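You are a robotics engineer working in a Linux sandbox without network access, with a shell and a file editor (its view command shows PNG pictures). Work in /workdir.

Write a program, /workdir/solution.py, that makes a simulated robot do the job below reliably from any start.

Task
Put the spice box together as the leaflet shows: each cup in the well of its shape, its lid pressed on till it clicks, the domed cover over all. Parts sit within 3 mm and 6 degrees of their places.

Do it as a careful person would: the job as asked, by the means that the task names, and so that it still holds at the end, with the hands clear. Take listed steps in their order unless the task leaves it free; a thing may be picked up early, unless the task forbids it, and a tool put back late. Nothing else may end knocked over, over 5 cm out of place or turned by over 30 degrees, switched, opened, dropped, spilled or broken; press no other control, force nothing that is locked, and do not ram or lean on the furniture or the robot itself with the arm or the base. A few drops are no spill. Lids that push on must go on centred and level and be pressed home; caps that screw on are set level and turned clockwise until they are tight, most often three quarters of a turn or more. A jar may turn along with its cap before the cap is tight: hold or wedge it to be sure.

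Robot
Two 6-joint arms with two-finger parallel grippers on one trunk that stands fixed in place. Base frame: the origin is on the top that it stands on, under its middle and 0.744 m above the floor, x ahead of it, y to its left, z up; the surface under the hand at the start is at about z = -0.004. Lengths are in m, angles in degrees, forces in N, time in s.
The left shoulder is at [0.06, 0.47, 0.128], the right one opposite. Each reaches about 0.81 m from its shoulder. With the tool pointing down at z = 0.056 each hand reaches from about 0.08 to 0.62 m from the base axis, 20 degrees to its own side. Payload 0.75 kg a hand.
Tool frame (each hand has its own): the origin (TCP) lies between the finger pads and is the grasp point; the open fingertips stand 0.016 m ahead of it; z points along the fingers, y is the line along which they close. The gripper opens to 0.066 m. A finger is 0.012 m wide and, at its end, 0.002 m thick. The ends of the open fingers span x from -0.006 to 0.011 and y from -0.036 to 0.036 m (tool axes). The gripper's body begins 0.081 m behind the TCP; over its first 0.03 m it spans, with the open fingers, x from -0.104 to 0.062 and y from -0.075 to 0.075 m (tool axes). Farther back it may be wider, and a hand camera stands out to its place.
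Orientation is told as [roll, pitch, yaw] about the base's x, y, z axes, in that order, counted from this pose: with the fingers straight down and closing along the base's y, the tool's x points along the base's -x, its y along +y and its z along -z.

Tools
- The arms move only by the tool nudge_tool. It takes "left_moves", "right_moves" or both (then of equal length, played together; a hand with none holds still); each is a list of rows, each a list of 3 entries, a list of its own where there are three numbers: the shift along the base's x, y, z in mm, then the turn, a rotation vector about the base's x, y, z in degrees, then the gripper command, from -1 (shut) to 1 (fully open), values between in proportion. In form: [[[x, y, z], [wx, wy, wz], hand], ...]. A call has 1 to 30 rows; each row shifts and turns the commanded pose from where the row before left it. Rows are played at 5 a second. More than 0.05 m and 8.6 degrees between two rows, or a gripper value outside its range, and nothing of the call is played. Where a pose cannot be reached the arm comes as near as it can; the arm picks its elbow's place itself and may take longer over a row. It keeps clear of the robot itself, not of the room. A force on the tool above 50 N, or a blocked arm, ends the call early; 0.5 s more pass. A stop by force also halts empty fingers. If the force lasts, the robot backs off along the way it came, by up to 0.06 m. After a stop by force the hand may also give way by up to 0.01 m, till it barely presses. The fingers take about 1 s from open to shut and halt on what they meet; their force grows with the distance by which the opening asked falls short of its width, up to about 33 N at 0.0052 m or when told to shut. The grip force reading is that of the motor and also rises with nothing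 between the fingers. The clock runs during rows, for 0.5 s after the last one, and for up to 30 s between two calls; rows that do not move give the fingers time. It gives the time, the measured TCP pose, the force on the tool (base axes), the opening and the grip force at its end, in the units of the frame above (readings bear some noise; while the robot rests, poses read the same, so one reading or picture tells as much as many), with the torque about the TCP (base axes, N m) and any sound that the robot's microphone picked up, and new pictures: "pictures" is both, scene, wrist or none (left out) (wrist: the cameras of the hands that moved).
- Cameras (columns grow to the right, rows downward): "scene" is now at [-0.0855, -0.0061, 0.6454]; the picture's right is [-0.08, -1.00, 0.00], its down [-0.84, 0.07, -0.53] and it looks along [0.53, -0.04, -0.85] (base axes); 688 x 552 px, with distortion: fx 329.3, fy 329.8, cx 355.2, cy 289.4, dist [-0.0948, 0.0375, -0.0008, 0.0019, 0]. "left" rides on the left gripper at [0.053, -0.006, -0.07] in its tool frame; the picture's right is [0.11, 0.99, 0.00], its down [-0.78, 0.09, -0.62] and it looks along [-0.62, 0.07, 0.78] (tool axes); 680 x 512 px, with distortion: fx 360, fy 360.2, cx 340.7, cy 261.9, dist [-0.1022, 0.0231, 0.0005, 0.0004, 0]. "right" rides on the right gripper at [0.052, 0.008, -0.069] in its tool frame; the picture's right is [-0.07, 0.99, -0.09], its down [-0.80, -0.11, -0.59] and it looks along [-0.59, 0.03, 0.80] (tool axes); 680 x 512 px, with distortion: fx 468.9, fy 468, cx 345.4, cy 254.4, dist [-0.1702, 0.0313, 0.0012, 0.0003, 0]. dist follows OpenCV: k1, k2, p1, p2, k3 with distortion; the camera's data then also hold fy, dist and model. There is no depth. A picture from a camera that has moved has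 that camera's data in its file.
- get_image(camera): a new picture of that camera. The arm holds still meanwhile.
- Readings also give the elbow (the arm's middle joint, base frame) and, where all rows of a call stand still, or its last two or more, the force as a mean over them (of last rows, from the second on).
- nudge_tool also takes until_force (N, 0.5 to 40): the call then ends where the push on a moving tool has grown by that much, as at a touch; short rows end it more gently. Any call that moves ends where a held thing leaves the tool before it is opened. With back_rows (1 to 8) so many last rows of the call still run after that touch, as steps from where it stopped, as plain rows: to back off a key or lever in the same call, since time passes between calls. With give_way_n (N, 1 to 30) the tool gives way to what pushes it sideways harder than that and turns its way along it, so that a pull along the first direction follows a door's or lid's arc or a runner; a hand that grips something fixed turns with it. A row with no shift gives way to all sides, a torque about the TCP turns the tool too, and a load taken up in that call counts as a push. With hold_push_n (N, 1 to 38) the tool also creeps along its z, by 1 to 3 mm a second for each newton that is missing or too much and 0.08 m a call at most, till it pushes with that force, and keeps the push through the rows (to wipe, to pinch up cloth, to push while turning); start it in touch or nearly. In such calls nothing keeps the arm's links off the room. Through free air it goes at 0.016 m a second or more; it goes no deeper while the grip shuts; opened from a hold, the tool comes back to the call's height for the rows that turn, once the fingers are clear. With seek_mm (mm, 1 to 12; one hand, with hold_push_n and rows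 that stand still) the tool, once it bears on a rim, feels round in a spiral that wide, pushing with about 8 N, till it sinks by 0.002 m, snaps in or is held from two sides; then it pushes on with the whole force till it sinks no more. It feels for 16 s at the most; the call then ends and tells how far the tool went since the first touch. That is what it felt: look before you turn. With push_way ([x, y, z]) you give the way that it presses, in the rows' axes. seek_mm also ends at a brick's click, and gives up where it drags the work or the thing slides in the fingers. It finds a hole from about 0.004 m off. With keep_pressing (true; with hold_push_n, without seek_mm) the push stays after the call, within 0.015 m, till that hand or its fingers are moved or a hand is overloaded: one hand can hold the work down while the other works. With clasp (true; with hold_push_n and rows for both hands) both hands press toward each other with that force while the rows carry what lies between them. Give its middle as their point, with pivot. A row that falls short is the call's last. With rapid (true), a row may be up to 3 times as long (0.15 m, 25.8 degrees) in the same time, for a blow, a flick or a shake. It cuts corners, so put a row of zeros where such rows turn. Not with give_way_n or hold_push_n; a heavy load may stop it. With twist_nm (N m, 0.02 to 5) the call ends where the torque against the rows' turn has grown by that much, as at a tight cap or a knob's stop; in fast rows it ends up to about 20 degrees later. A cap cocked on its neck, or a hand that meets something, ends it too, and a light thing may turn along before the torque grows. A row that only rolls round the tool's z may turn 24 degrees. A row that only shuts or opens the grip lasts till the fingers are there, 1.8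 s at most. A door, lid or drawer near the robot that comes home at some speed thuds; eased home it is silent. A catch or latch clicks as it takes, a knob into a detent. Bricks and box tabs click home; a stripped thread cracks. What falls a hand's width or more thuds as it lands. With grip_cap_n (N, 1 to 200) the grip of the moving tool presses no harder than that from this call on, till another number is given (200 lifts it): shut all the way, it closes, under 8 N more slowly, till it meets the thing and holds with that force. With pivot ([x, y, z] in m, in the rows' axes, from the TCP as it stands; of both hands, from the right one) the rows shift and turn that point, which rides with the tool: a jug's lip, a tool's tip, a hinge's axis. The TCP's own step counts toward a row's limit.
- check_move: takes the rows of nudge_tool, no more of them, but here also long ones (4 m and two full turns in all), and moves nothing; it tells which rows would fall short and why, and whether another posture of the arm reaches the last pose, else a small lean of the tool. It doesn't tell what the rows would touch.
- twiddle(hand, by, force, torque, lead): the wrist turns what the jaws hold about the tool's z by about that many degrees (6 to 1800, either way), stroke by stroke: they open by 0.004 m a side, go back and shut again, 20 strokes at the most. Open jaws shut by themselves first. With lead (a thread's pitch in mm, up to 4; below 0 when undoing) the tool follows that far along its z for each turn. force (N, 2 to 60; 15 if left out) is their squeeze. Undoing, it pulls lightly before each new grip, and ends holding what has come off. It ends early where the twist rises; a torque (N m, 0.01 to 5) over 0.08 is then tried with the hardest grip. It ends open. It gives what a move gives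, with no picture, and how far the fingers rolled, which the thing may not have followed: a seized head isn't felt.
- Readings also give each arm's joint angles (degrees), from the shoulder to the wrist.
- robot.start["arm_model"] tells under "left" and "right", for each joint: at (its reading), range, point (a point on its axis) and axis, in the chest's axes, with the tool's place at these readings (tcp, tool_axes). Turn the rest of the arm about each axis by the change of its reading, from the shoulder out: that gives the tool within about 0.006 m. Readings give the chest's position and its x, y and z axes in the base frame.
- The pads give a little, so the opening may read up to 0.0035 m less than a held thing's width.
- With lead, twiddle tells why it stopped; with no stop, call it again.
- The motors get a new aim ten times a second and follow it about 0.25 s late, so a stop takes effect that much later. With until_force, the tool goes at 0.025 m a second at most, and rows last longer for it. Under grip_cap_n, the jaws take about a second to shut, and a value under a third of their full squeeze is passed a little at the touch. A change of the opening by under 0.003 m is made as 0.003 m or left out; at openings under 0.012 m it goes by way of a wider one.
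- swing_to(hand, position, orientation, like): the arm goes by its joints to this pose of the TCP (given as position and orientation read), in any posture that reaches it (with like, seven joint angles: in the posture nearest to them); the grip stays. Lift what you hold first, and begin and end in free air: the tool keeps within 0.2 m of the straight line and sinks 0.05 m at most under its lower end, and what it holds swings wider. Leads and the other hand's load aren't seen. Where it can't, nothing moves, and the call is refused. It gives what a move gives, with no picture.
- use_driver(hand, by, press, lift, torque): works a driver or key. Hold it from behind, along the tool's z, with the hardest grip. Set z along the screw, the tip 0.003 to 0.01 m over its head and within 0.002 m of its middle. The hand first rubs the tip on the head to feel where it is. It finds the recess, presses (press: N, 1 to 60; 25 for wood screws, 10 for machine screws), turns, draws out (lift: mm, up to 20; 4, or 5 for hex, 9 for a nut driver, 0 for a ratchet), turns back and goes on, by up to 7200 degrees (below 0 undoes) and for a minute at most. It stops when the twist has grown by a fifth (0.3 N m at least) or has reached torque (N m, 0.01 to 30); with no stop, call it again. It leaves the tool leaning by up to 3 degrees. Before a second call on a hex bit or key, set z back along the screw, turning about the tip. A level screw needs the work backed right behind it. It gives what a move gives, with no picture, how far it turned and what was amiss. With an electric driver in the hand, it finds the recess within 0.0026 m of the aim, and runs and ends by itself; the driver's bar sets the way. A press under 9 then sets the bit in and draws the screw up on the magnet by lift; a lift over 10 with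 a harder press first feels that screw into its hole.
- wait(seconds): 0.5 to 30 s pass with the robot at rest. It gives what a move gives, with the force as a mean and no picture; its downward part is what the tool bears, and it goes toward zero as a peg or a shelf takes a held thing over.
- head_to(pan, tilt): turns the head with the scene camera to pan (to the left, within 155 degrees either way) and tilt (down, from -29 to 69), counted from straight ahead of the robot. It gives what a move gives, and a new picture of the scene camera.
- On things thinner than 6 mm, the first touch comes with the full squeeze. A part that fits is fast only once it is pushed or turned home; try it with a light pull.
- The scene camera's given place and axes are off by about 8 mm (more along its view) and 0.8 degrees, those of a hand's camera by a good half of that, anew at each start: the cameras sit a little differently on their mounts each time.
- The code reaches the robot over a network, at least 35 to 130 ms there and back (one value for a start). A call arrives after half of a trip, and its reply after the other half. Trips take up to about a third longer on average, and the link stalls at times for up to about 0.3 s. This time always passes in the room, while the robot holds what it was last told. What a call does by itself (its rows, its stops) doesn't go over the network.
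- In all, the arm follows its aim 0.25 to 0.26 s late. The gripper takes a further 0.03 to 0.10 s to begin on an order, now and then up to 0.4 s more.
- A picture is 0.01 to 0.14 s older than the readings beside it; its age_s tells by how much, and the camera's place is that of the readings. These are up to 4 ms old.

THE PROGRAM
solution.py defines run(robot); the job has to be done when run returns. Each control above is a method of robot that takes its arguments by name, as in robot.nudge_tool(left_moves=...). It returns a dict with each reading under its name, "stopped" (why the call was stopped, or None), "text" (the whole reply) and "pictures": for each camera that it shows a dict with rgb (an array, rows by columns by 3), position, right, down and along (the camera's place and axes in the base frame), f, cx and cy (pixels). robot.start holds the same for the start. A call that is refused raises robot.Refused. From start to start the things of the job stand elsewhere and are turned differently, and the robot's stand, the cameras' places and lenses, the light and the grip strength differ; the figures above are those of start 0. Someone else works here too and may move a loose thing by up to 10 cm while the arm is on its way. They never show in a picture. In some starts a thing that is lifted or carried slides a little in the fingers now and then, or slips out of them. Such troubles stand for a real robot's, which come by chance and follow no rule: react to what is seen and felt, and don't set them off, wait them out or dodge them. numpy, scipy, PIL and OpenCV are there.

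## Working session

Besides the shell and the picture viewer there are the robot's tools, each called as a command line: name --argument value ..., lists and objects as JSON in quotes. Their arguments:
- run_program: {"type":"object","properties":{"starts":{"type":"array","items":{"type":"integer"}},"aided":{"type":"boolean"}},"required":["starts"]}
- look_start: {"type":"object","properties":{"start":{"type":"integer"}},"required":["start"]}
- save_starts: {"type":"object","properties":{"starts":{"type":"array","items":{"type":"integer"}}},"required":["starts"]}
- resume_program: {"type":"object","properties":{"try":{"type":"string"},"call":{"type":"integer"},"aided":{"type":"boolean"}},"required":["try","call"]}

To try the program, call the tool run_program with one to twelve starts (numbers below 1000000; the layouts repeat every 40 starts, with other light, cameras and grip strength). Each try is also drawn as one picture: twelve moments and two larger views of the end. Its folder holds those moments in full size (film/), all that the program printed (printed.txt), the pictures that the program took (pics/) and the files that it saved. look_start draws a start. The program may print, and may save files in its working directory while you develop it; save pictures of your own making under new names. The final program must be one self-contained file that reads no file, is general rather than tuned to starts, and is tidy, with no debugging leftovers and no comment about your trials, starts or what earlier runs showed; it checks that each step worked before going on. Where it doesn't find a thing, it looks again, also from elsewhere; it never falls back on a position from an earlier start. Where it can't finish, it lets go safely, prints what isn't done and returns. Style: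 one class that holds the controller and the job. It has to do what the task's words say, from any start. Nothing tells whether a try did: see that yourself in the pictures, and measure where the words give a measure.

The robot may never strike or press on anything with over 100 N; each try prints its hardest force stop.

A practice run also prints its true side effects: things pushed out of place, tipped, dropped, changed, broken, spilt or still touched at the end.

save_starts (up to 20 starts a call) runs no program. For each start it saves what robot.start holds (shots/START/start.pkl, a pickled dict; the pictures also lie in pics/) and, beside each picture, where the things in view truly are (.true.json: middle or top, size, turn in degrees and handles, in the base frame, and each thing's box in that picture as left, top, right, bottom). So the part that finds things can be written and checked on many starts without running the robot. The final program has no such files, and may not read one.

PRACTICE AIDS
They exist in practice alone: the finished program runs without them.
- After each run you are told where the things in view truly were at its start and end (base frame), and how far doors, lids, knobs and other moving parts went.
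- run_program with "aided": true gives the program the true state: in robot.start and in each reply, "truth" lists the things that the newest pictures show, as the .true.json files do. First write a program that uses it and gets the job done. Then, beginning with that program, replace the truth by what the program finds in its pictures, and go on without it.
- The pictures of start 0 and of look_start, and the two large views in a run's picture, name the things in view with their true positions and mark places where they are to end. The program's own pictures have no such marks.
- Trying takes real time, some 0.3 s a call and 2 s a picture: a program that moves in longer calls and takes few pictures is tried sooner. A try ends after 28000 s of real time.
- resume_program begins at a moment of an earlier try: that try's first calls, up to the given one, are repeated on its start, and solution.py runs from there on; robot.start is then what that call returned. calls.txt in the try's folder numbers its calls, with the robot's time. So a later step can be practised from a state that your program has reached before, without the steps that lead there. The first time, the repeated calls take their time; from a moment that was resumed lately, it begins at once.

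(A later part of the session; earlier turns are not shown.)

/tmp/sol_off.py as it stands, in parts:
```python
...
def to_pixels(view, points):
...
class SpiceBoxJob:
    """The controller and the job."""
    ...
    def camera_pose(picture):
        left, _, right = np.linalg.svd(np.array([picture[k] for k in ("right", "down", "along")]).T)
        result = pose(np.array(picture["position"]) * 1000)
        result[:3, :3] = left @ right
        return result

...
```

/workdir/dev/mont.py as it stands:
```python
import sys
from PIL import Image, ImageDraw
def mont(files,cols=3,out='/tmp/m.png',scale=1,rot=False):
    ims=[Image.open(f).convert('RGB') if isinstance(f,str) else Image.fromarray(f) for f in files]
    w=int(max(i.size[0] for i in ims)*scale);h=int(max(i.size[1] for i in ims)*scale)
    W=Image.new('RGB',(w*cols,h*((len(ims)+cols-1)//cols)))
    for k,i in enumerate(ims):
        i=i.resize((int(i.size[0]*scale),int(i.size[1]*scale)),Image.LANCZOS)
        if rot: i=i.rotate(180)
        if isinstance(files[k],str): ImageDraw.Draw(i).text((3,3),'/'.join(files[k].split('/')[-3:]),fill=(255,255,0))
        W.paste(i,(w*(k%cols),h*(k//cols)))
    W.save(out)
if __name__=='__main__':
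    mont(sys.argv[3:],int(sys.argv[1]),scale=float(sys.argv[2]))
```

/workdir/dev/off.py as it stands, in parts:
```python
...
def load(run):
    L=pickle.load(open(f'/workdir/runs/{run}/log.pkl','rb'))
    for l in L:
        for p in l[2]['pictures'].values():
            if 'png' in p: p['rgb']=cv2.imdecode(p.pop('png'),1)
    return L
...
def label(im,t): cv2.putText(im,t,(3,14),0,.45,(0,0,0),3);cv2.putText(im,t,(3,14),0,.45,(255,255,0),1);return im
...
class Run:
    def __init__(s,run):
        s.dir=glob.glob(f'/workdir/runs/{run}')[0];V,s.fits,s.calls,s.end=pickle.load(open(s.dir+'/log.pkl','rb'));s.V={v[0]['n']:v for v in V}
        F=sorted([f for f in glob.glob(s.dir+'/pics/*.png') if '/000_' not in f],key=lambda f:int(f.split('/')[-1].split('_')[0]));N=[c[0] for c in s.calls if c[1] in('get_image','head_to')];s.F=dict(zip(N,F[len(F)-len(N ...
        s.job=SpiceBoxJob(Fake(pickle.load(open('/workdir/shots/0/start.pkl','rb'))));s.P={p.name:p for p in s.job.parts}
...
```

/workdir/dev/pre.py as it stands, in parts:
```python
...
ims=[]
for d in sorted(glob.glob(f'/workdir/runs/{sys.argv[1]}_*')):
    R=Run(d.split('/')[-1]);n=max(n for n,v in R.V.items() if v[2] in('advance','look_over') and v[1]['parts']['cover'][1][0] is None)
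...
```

run_program --starts '[30,31,32,33,34,35,36,37,38,39]'

```text
start 30: the program ran to its end; ended at 698 s after 545 calls; force stops 1, the hardest at 50 N; side effects: none; picture: runs/044_start30/film.png
truly, at the start (base frame, m): spice box base middle [0.331, -0.031, -0.002], turned 146.0 degrees; round spice cup middle [0.425, -0.187, 0.008], turned 107.0 degrees; square spice cup middle [0.347, 0.22, 0.008], turned 51.0 degrees; hexagonal spice cup middle [0.238, 0.193, 0.008], turned -25.0 degrees; oval spice cup middle [0.135, 0.053, 0.008], turned 117.0 degrees; domed cover middle [0.49, -0.392, 0.039], turned 165.0 degrees; round copper lid middle [0.245, 0.318, 0.0], turned 163.0 degrees; square copper lid middle [0.186, -0.316, 0.0], turned -126.0 degrees; hexagonal copper lid middle [0.508, -0.192, 0.0], turned -104.0 degrees; oval copper lid middle [0.229, -0.363, 0.0], turned -37.0 degrees; leaflet middle [0.583, 0.108, 0.132], turned -85.0 degrees
truly, at the end (base frame, m): spice box base middle [0.331, -0.031, -0.002], turned 146.0 degrees; round spice cup middle [0.339, -0.077, 0.013], turned 24.0 degrees; square spice cup middle [0.286, -0.041, 0.013], turned 57.0 degrees; hexagonal spice cup middle [0.376, -0.022, 0.013], turned -35.0 degrees; oval spice cup middle [0.321, 0.014, 0.012], turned 10.0 degrees; domed cover middle [0.329, -0.032, 0.048], turned -154.0 degrees; round copper lid middle [0.339, -0.077, 0.036], turned -96.0 degrees; square copper lid middle [0.285, -0.041, 0.036], turned -123.0 degrees
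The spice box is put together.

start 31: the program ran to its end; ended at 809 s after 598 calls; force stops 0; side effects: none; picture: runs/044_start31/film.png
truly, at the start (base frame, m): spice box base middle [0.299, 0.09, 0.006], turned -78.0 degrees; round spice cup middle [0.424, 0.358, 0.015], turned 163.0 degrees; square spice cup middle [0.291, 0.242, 0.015], turned 118.0 degrees; hexagonal spice cup middle [0.332, 0.396, 0.015], turned -140.0 degrees; oval spice cup middle [0.503, -0.092, 0.015], turned -19.0 degrees; domed cover middle [0.433, -0.248, 0.047], turned -112.0 degrees; round copper lid middle [0.277, -0.106, 0.008], turned 154.0 degrees; square copper lid middle [0.264, -0.246, 0.008], turned -80.0 degrees; hexagonal copper lid middle [0.159, -0.238, 0.008], turned 114.0 degrees; oval copper lid middle [0.436, 0.06, 0.008], turned -94.0 degrees; leaflet middle [0.672, -0.054, 0.127], turned -91.0 degrees
truly, at the end (base frame, m): spice box base middle [0.299, 0.09, 0.006], turned -78.0 degrees; round spice cup middle [0.323, 0.128, 0.02], turned 129.0 degrees; square spice cup middle [0.338, 0.065, 0.02], turned 102.0 degrees; hexagonal spice cup middle [0.26, 0.115, 0.02], turned 162.0 degrees; oval spice cup middle [0.274, 0.051, 0.02], turned 148.0 degrees; domed cover middle [0.299, 0.089, 0.056], turned -56.0 degrees; round copper lid middle [0.323, 0.128, 0.044], turned 164.0 degrees; square copper lid middle [0.338, 0.065, 0.044], turned -78.0 degrees; hexagonal copper lid middle [0.26, 0.115, 0.044], turned 102.0 degrees; oval copper lid middle [0.274, 0.051, 0.044], turned -34.0 degrees
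The spice box is put together.

start 32: the program ran to its end; ended at 716 s after 587 calls; force stops 0; side effects: none; picture: runs/044_start32/film.png
truly, at the start (base frame, m): spice box base middle [0.318, -0.077, 0.004], turned 14.0 degrees; round spice cup middle [0.293, 0.132, 0.013], turned 143.0 degrees; square spice cup middle [0.157, 0.156, 0.013], turned -108.0 degrees; hexagonal spice cup middle [0.423, 0.163, 0.013], turned -159.0 degrees; oval spice cup middle [0.337, 0.325, 0.013], turned -13.0 degrees; domed cover middle [0.465, -0.312, 0.044], turned 27.0 degrees; round copper lid middle [0.13, 0.269, 0.006], turned 102.0 degrees; square copper lid middle [0.485, -0.052, 0.006], turned 66.0 degrees; hexagonal copper lid middle [0.215, -0.432, 0.006], turned -140.0 degrees; oval copper lid middle [0.113, -0.271, 0.006], turned 97.0 degrees; leaflet middle [0.656, -0.002, 0.131], turned -81.0 degrees
truly, at the end (base frame, m): spice box base middle [0.318, -0.077, 0.004], turned 14.0 degrees; round spice cup middle [0.279, -0.053, 0.018], turned -128.0 degrees; hexagonal spice cup middle [0.295, -0.117, 0.018], turned -106.0 degrees; oval spice cup middle [0.357, -0.101, 0.018], turned -121.0 degrees; domed cover middle [0.318, -0.077, 0.053], turned 54.0 degrees; round copper lid middle [0.279, -0.053, 0.041], turned 27.0 degrees; square copper lid middle [0.341, -0.037, 0.041], turned 15.0 degrees
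Trouble: the square lid is not where it was
The spice box is put together.

start 33: the program ran to its end; ended at 721 s after 551 calls; force stops 1, the hardest at 51 N; side effects: none; picture: runs/044_start33/film.png
truly, at the start (base frame, m): spice box base middle [0.278, -0.069, 0.0], turned 155.0 degrees; round spice cup middle [0.138, 0.065, 0.009], turned 31.0 degrees; square spice cup middle [0.368, 0.082, 0.009], turned -137.0 degrees; hexagonal spice cup middle [0.212, 0.294, 0.009], turned -107.0 degrees; oval spice cup middle [0.278, 0.131, 0.009], turned 39.0 degrees; domed cover middle [0.279, -0.305, 0.04], turned -119.0 degrees; round copper lid middle [0.376, 0.144, 0.002], turned -93.0 degrees; square copper lid middle [0.153, -0.272, 0.002], turned -24.0 degrees; hexagonal copper lid middle [0.165, -0.191, 0.002], turned 29.0 degrees; oval copper lid middle [0.332, -0.447, 0.002], turned 52.0 degrees; leaflet middle [0.588, -0.042, 0.123], turned -109.0 degrees
truly, at the end (base frame, m): spice box base middle [0.278, -0.067, 0.0], turned 155.0 degrees; round spice cup middle [0.293, -0.109, 0.014], turned -25.0 degrees; domed cover middle [0.277, -0.068, 0.049], turned -84.0 degrees; round copper lid middle [0.293, -0.109, 0.037], turned -118.0 degrees; square copper lid middle [0.236, -0.083, 0.037], turned -26.0 degrees; hexagonal copper lid middle [0.32, -0.051, 0.037], turned 36.0 degrees
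The spice box is put together.

start 34: the program ran to its end; ended at 883 s after 707 calls; force stops 0; side effects: none; picture: runs/044_start34/film.png
truly, at the start (base frame, m): spice box base middle [0.406, -0.036, 0.0], turned -75.0 degrees; round spice cup middle [0.232, 0.476, 0.009], turned 154.0 degrees; square spice cup middle [0.296, 0.185, 0.009], turned -2.0 degrees; hexagonal spice cup middle [0.166, 0.112, 0.009], turned -63.0 degrees; oval spice cup middle [0.425, 0.093, 0.009], turned 42.0 degrees; domed cover middle [0.401, -0.242, 0.041], turned -175.0 degrees; round copper lid middle [0.221, 0.07, 0.002], turned -7.0 degrees; square copper lid middle [0.401, 0.341, 0.002], turned -57.0 degrees; hexagonal copper lid middle [0.194, -0.368, 0.002], turned 68.0 degrees; oval copper lid middle [0.163, -0.227, 0.002], turned 151.0 degrees; leaflet middle [0.647, 0.013, 0.134], turned -93.0 degrees
truly, at the end (base frame, m): spice box base middle [0.406, -0.036, 0.0], turned -76.0 degrees; round spice cup middle [0.429, 0.003, 0.014], turned 3.0 degrees; square spice cup middle [0.445, -0.059, 0.014], turned -166.0 degrees; hexagonal spice cup middle [0.367, -0.012, 0.014], turned -76.0 degrees; oval spice cup middle [0.382, -0.075, 0.014], turned 149.0 degrees; domed cover middle [0.406, -0.037, 0.049], turned -161.0 degrees; square copper lid middle [0.445, -0.059, 0.037], turned 14.0 degrees
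Trouble: the square cup is not quite home
Trouble: the square cup is not quite home
The spice box is put together.

start 35: the program ran to its end; ended at 780 s after 587 calls; force stops 0; side effects: none; picture: runs/044_start35/film.png
truly, at the start (base frame, m): spice box base middle [0.311, -0.011, 0.002], turned -70.0 degrees; round spice cup middle [0.147, 0.214, 0.011], turned 10.0 degrees; square spice cup middle [0.225, 0.161, 0.011], turned -33.0 degrees; hexagonal spice cup middle [0.11, 0.309, 0.011], turned 174.0 degrees; oval spice cup middle [0.11, 0.001, 0.011], turned -63.0 degrees; domed cover middle [0.336, -0.372, 0.042], turned 118.0 degrees; round copper lid middle [0.384, -0.218, 0.004], turned -180.0 degrees; square copper lid middle [0.39, -0.096, 0.004], turned -50.0 degrees; hexagonal copper lid middle [0.306, 0.168, 0.004], turned -95.0 degrees; oval copper lid middle [0.442, -0.169, 0.004], turned 141.0 degrees; leaflet middle [0.618, 0.071, 0.13], turned -86.0 degrees
truly, at the end (base frame, m): spice box base middle [0.312, -0.011, 0.002], turned -69.0 degrees; round spice cup middle [0.331, 0.031, 0.016], turned 15.0 degrees; square spice cup middle [0.354, -0.03, 0.016], turned -70.0 degrees; hexagonal spice cup middle [0.271, 0.007, 0.016], turned 170.0 degrees; oval spice cup middle [0.293, -0.052, 0.016], turned 156.0 degrees; domed cover middle [0.312, -0.012, 0.051], turned 167.0 degrees; round copper lid middle [0.331, 0.03, 0.039], turned 126.0 degrees; square copper lid middle [0.354, -0.03, 0.039], turned -71.0 degrees; hexagonal copper lid middle [0.271, 0.007, 0.039], turned -131.0 degrees; oval copper lid middle [0.293, -0.052, 0.039], turned 157.0 degrees
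Trouble: the round cup is not where it was
The spice box is put together.

start 36: the program ran to its end; ended at 872 s after 657 calls; force stops 0; side effects: none; picture: runs/044_start36/film.png
truly, at the start (base frame, m): spice box base middle [0.19, 0.185, 0.001], turned -173.0 degrees; round spice cup middle [0.386, 0.036, 0.01], turned 46.0 degrees; square spice cup middle [0.458, -0.148, 0.01], turned -96.0 degrees; hexagonal spice cup middle [0.364, -0.136, 0.01], turned -162.0 degrees; oval spice cup middle [0.29, -0.019, 0.01], turned -99.0 degrees; domed cover middle [0.358, -0.337, 0.041], turned -55.0 degrees; round copper lid middle [0.11, -0.261, 0.003], turned 172.0 degrees; square copper lid middle [0.512, 0.236, 0.003], turned -62.0 degrees; hexagonal copper lid middle [0.256, -0.122, 0.003], turned -153.0 degrees; oval copper lid middle [0.214, -0.31, 0.003], turned -133.0 degrees; leaflet middle [0.617, -0.046, 0.124], turned -91.0 degrees
truly, at the end (base frame, m): spice box base middle [0.189, 0.185, 0.001], turned -172.0 degrees; domed cover middle [0.189, 0.186, 0.049], turned -33.0 degrees
The spice box is put together.

start 37: the program ran to its end; ended at 798 s after 616 calls; force stops 0; side effects: none; picture: runs/044_start37/film.png
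truly, at the start (base frame, m): spice box base middle [0.372, 0.102, 0.007], turned 101.0 degrees; round spice cup middle [0.019, 0.09, 0.017], turned 79.0 degrees; square spice cup middle [0.32, 0.292, 0.017], turned -42.0 degrees; hexagonal spice cup middle [0.208, 0.229, 0.017], turned 121.0 degrees; oval spice cup middle [0.199, 0.323, 0.017], turned 169.0 degrees; domed cover middle [0.381, -0.08, 0.049], turned -84.0 degrees; round copper lid middle [0.187, 0.056, 0.009], turned -151.0 degrees; square copper lid middle [0.408, -0.301, 0.009], turned 16.0 degrees; hexagonal copper lid middle [0.521, -0.257, 0.009], turned 77.0 degrees; oval copper lid middle [0.108, 0.086, 0.009], turned 103.0 degrees; leaflet middle [0.576, 0.108, 0.137], turned -77.0 degrees
truly, at the end (base frame, m): spice box base middle [0.372, 0.102, 0.007], turned 101.0 degrees; domed cover middle [0.372, 0.103, 0.057], turned -88.0 degrees
The spice box is put together.

start 38: the program ran to its end; ended at 677 s after 558 calls; force stops 0; side effects: none; picture: runs/044_start38/film.png
truly, at the start (base frame, m): spice box base middle [0.332, 0.114, 0.002], turned -106.0 degrees; round spice cup middle [0.349, 0.458, 0.011], turned -20.0 degrees; square spice cup middle [0.196, 0.186, 0.011], turned -151.0 degrees; hexagonal spice cup middle [0.439, 0.365, 0.011], turned -46.0 degrees; oval spice cup middle [0.452, 0.152, 0.011], turned 114.0 degrees; domed cover middle [0.37, -0.115, 0.041], turned -29.0 degrees; round copper lid middle [0.164, -0.143, 0.003], turned -87.0 degrees; square copper lid middle [0.254, 0.324, 0.003], turned -92.0 degrees; hexagonal copper lid middle [0.143, -0.29, 0.004], turned 127.0 degrees; oval copper lid middle [0.36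, -0.29, 0.003], turned 33.0 degrees; leaflet middle [0.627, 0.068, 0.135], turned -85.0 degrees
truly, at the end (base frame, m): spice box base middle [0.332, 0.114, 0.002], turned -106.0 degrees; domed cover middle [0.333, 0.114, 0.05], turned 14.0 degrees
Trouble: the cover is not where it was
The spice box is put together.

start 39: the program ran to its end; ended at 985 s after 746 calls; force stops 0; side effects: none; picture: runs/044_start39/film.png
truly, at the start (base frame, m): spice box base middle [0.412, -0.174, 0.007], turned 167.0 degrees; round spice cup middle [0.362, -0.021, 0.016], turned 58.0 degrees; square spice cup middle [0.243, 0.269, 0.016], turned -113.0 degrees; hexagonal spice cup middle [0.326, 0.3, 0.016], turned -2.0 degrees; oval spice cup middle [0.318, 0.103, 0.016], turned 130.0 degrees; domed cover middle [0.401, -0.474, 0.047], turned -24.0 degrees; round copper lid middle [0.252, -0.25, 0.009], turned -63.0 degrees; square copper lid middle [0.485, 0.022, 0.009], turned 90.0 degrees; hexagonal copper lid middle [0.282, -0.065, 0.009], turned -92.0 degrees; oval copper lid middle [0.151, -0.313, 0.009], turned 29.0 degrees; leaflet middle [0.632, -0.131, 0.123], turned -107.0 degrees
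truly, at the end (base frame, m): spice box base middle [0.412, -0.174, 0.007], turned 167.0 degrees; round spice cup middle [0.436, -0.212, 0.021], turned 76.0 degrees; square spice cup middle [0.374, -0.198, 0.021], turned -103.0 degrees; hexagonal spice cup middle [0.45, -0.15, 0.021], turned 47.0 degrees; oval spice cup middle [0.388, -0.136, 0.021], turned 32.0 degrees; domed cover middle [0.412, -0.174, 0.055], turned 26.0 degrees; round copper lid middle [0.436, -0.212, 0.044], turned -47.0 degrees; square copper lid middle [0.374, -0.198, 0.044], turned 77.0 degrees; hexagonal copper lid middle [0.45, -0.15, 0.044], turned -133.0 degrees
The spice box is put together.
```

```bash
cd /workdir/runs; ls 044_start30 044_start30/film; head -c 600 044_start30/calls.txt; echo; for s in 30 33; do grep -n -i -B3 -A3 'stop' 044_start$s/calls.txt | cut -c1-220 | head -12; done; for d in 044_*; do echo $d $(grep -c -i 'snap' $d/calls.txt) $(grep -c -i 'thud' $d/calls.txt); done; ls 044_start30/pics | grep png | tail -12; cat 044_start30/pics/$(ls 044_start30/pics | grep json | tail -1)
```

```text
044_start30:
calls.txt
film
film.png
pics
printed.txt
solution.py

044_start30/film:
00_0s.png
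01_62s.png
02_102s.png
03_183s.png
04_248s.png
05_321s.png
06_404s.png
07_472s.png
08_528s.png
09_582s.png
10_653s.png
11_698s.png
1 3.4 s nudge_tool
2 4.2 s swing_to
3 8.5 s nudge_tool
4 9.3 s swing_to
5 10.4 s head_to
6 10.5 s get_image
7 10.6 s get_image
8 20.0 s nudge_tool
9 20.1 s get_image
10 20.1 s get_image
11 22.9 s nudge_tool
12 22.9 s get_image
13 23.0 s get_image
14 26.7 s nudge_tool
15 26.7 s get_image
16 26.8 s get_image
17 29.5 s nudge_tool
18 29.5 s get_image
19 29.6 s get_image
20 32.3 s nudge_tool
21 32.4 s get_image
22 32.4 s get_image
23 34.9 s nudge_tool
24 35.0 s get_image
25 35.0 s get_image
26 38.2 s nudge_tool
27 38.2 s get_image
28 38.3 s get_image
29 42.8 s nudge_tool
30 42.8 s get_image
31 42.9
044_start30 0 0
044_start31 0 0
044_start32 0 0
044_start33 0 0
044_start34 0 0
044_start35 0 0
044_start36 0 0
044_start37 0 0
044_start38 0 0
044_start39 0 0
532_scene.png
538_scene.png
539_right.png
541_scene.png
543_right.png
545_right.png
548_right.png
551_scene.png
552_right.png
554_right.png
560_right.png
565_right.png
{"position": [0.3538, -0.0802, 0.2227], "right": [-0.9175, -0.3965, 0.0323], "down": [-0.3126, 0.7686, 0.5581], "along": [-0.2461, 0.5019, -0.8291], "f": 419.4, "cx": 348.7, "cy": 263.4, "fy": 420.0, "dist": [-0.1524, 0.0347, -0.0006, -0.0003, 0], "model": "radial", "age_s": 0.088}
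```

View /workdir/runs/044_start36/film.png

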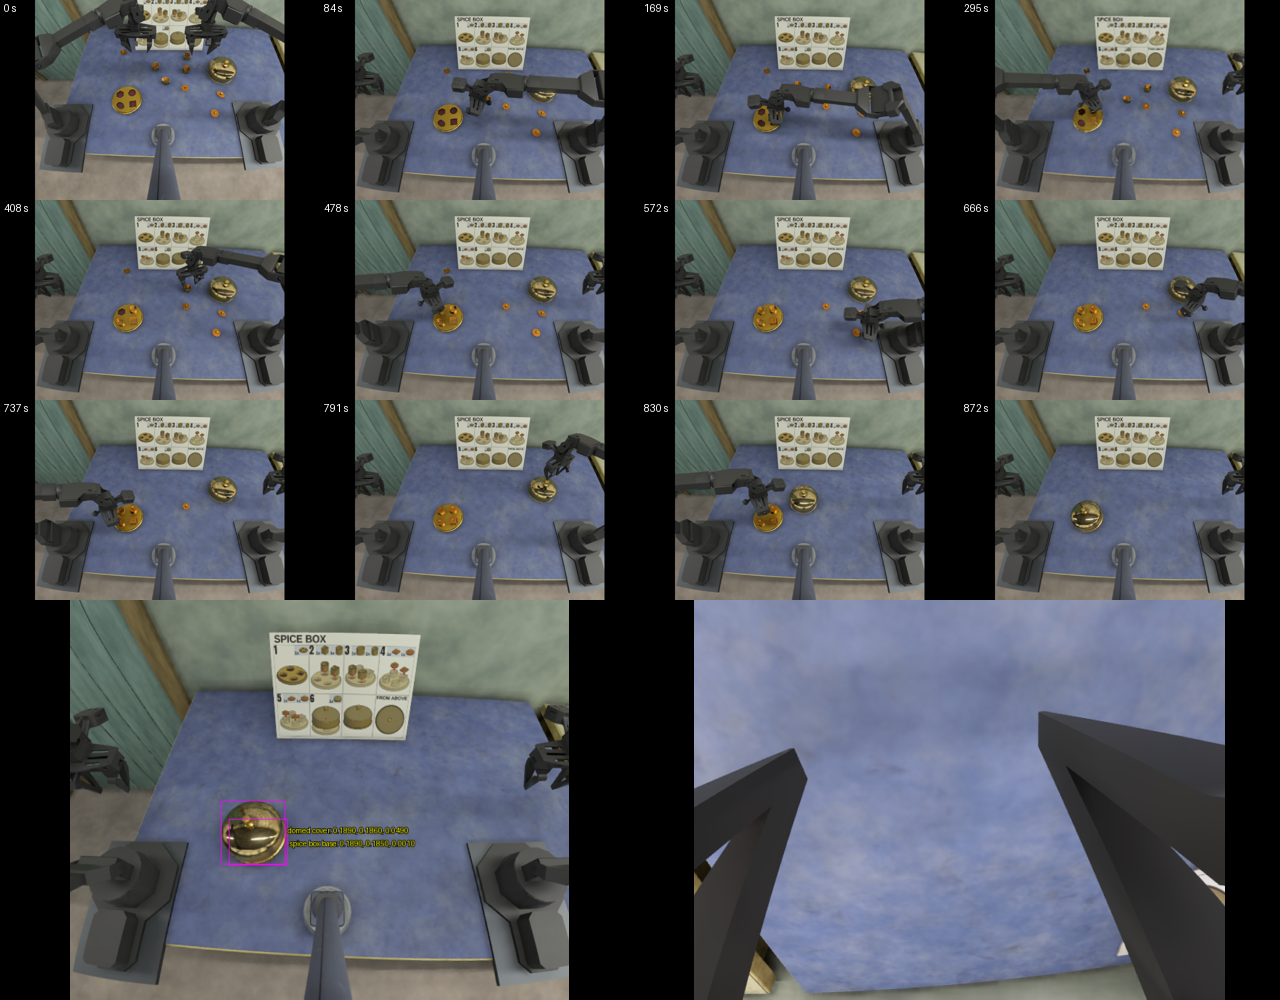

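```bash
cd /workdir/dev; cat > pre2.py <<'E'
"""pre2.py NNN: hand picture with the most copper before the cover"""
import glob,sys,cv2,numpy as np,json
from mont import mont
ims=[]
for d in sorted(glob.glob(f'/workdir/runs/{sys.argv[1]}_*')):
    F=sorted([f for f in glob.glob(d+'/pics/*.png') if 'scene' not in f],key=lambda f:int(f.split('/')[-1].split('_')[0]))
    J=[json.load(open(f[:-4]+'.json')) for f in F]
    z=[j['position'][2] for j in J]
    k=max(i for i in range(len(F)-7) if z[i]<z[-2]-.01)
    im=cv2.resize(cv2.imread(F[k])[::-1,::-1,::-1],(453,341),interpolation=cv2.INTER_AREA)
    cv2.putText(im,d.split('_')[-1],(3,14),0,.5,(255,255,0),1);ims.append(im)
mont(ims,4)
E
python3 pre2.py 044
```

```text
(no output)
```

View /tmp/m.png

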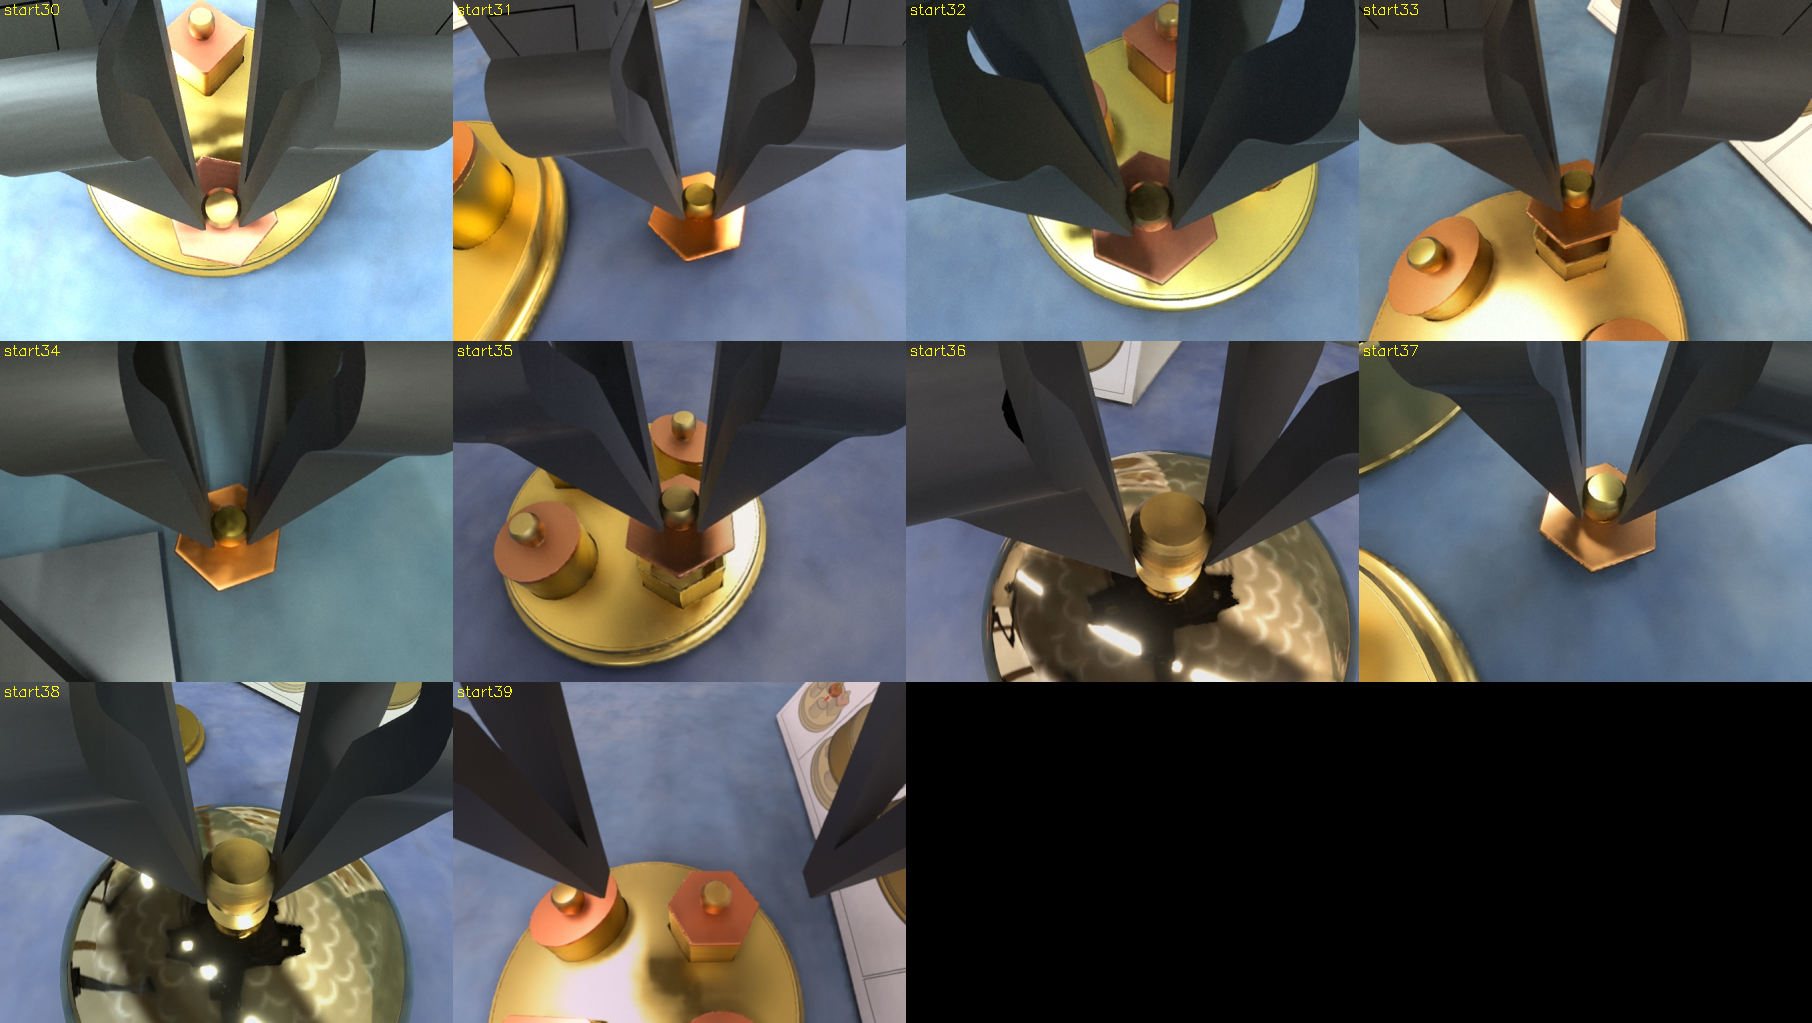

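```bash
cd /workdir/dev; cat > pre2.py <<'E'
"""pre2.py NNN: open box before the cover"""
from off import *
import json
ims=[];num=lambda f:int(f.split('/')[-1].split('_')[0])
B={30:(331,-31),31:(299,90),32:(318,-77),33:(278,-67),34:(406,-36),35:(312,-11),36:(189,185),37:(372,102),38:(332,114),39:(412,-174)}
for d in sorted(glob.glob(f'/workdir/runs/{sys.argv[1]}_*')):
    A=sorted(glob.glob(d+'/pics/*.png'),key=num);F=[f for f in A if 'scene' not in f]
    s=[f for f in A if 'scene' in f and num(f)<num(F[-7])][-1];J=json.load(open(s[:-4]+'.json'))
    v=SimpleNamespace(pose=SpiceBoxJob.camera_pose(J),distortion=np.array(J['dist']),focal=np.array([J['f'],J['fy']]),centre=np.array([J['cx'],J['cy']]))
    c=to_pixels(v,np.array([*B[int(d.split('start')[-1])],20.]));z=3
    a=cv2.warpAffine(cv2.imread(s)[...,::-1].copy(),np.array([[z,0,150-z*c[0]],[0,z,150-z*c[1]]]),(300,300),flags=cv2.INTER_CUBIC)
    im=np.hstack([cv2.resize(cv2.imread(F[-8])[::-1,::-1,::-1][160:,60:620],(477,300),interpolation=cv2.INTER_AREA),a])
    ims.append(label(im,d.split('_')[-1]))
mont(ims,2)
E
python3 pre2.py 044
```

```text
(no output)
```

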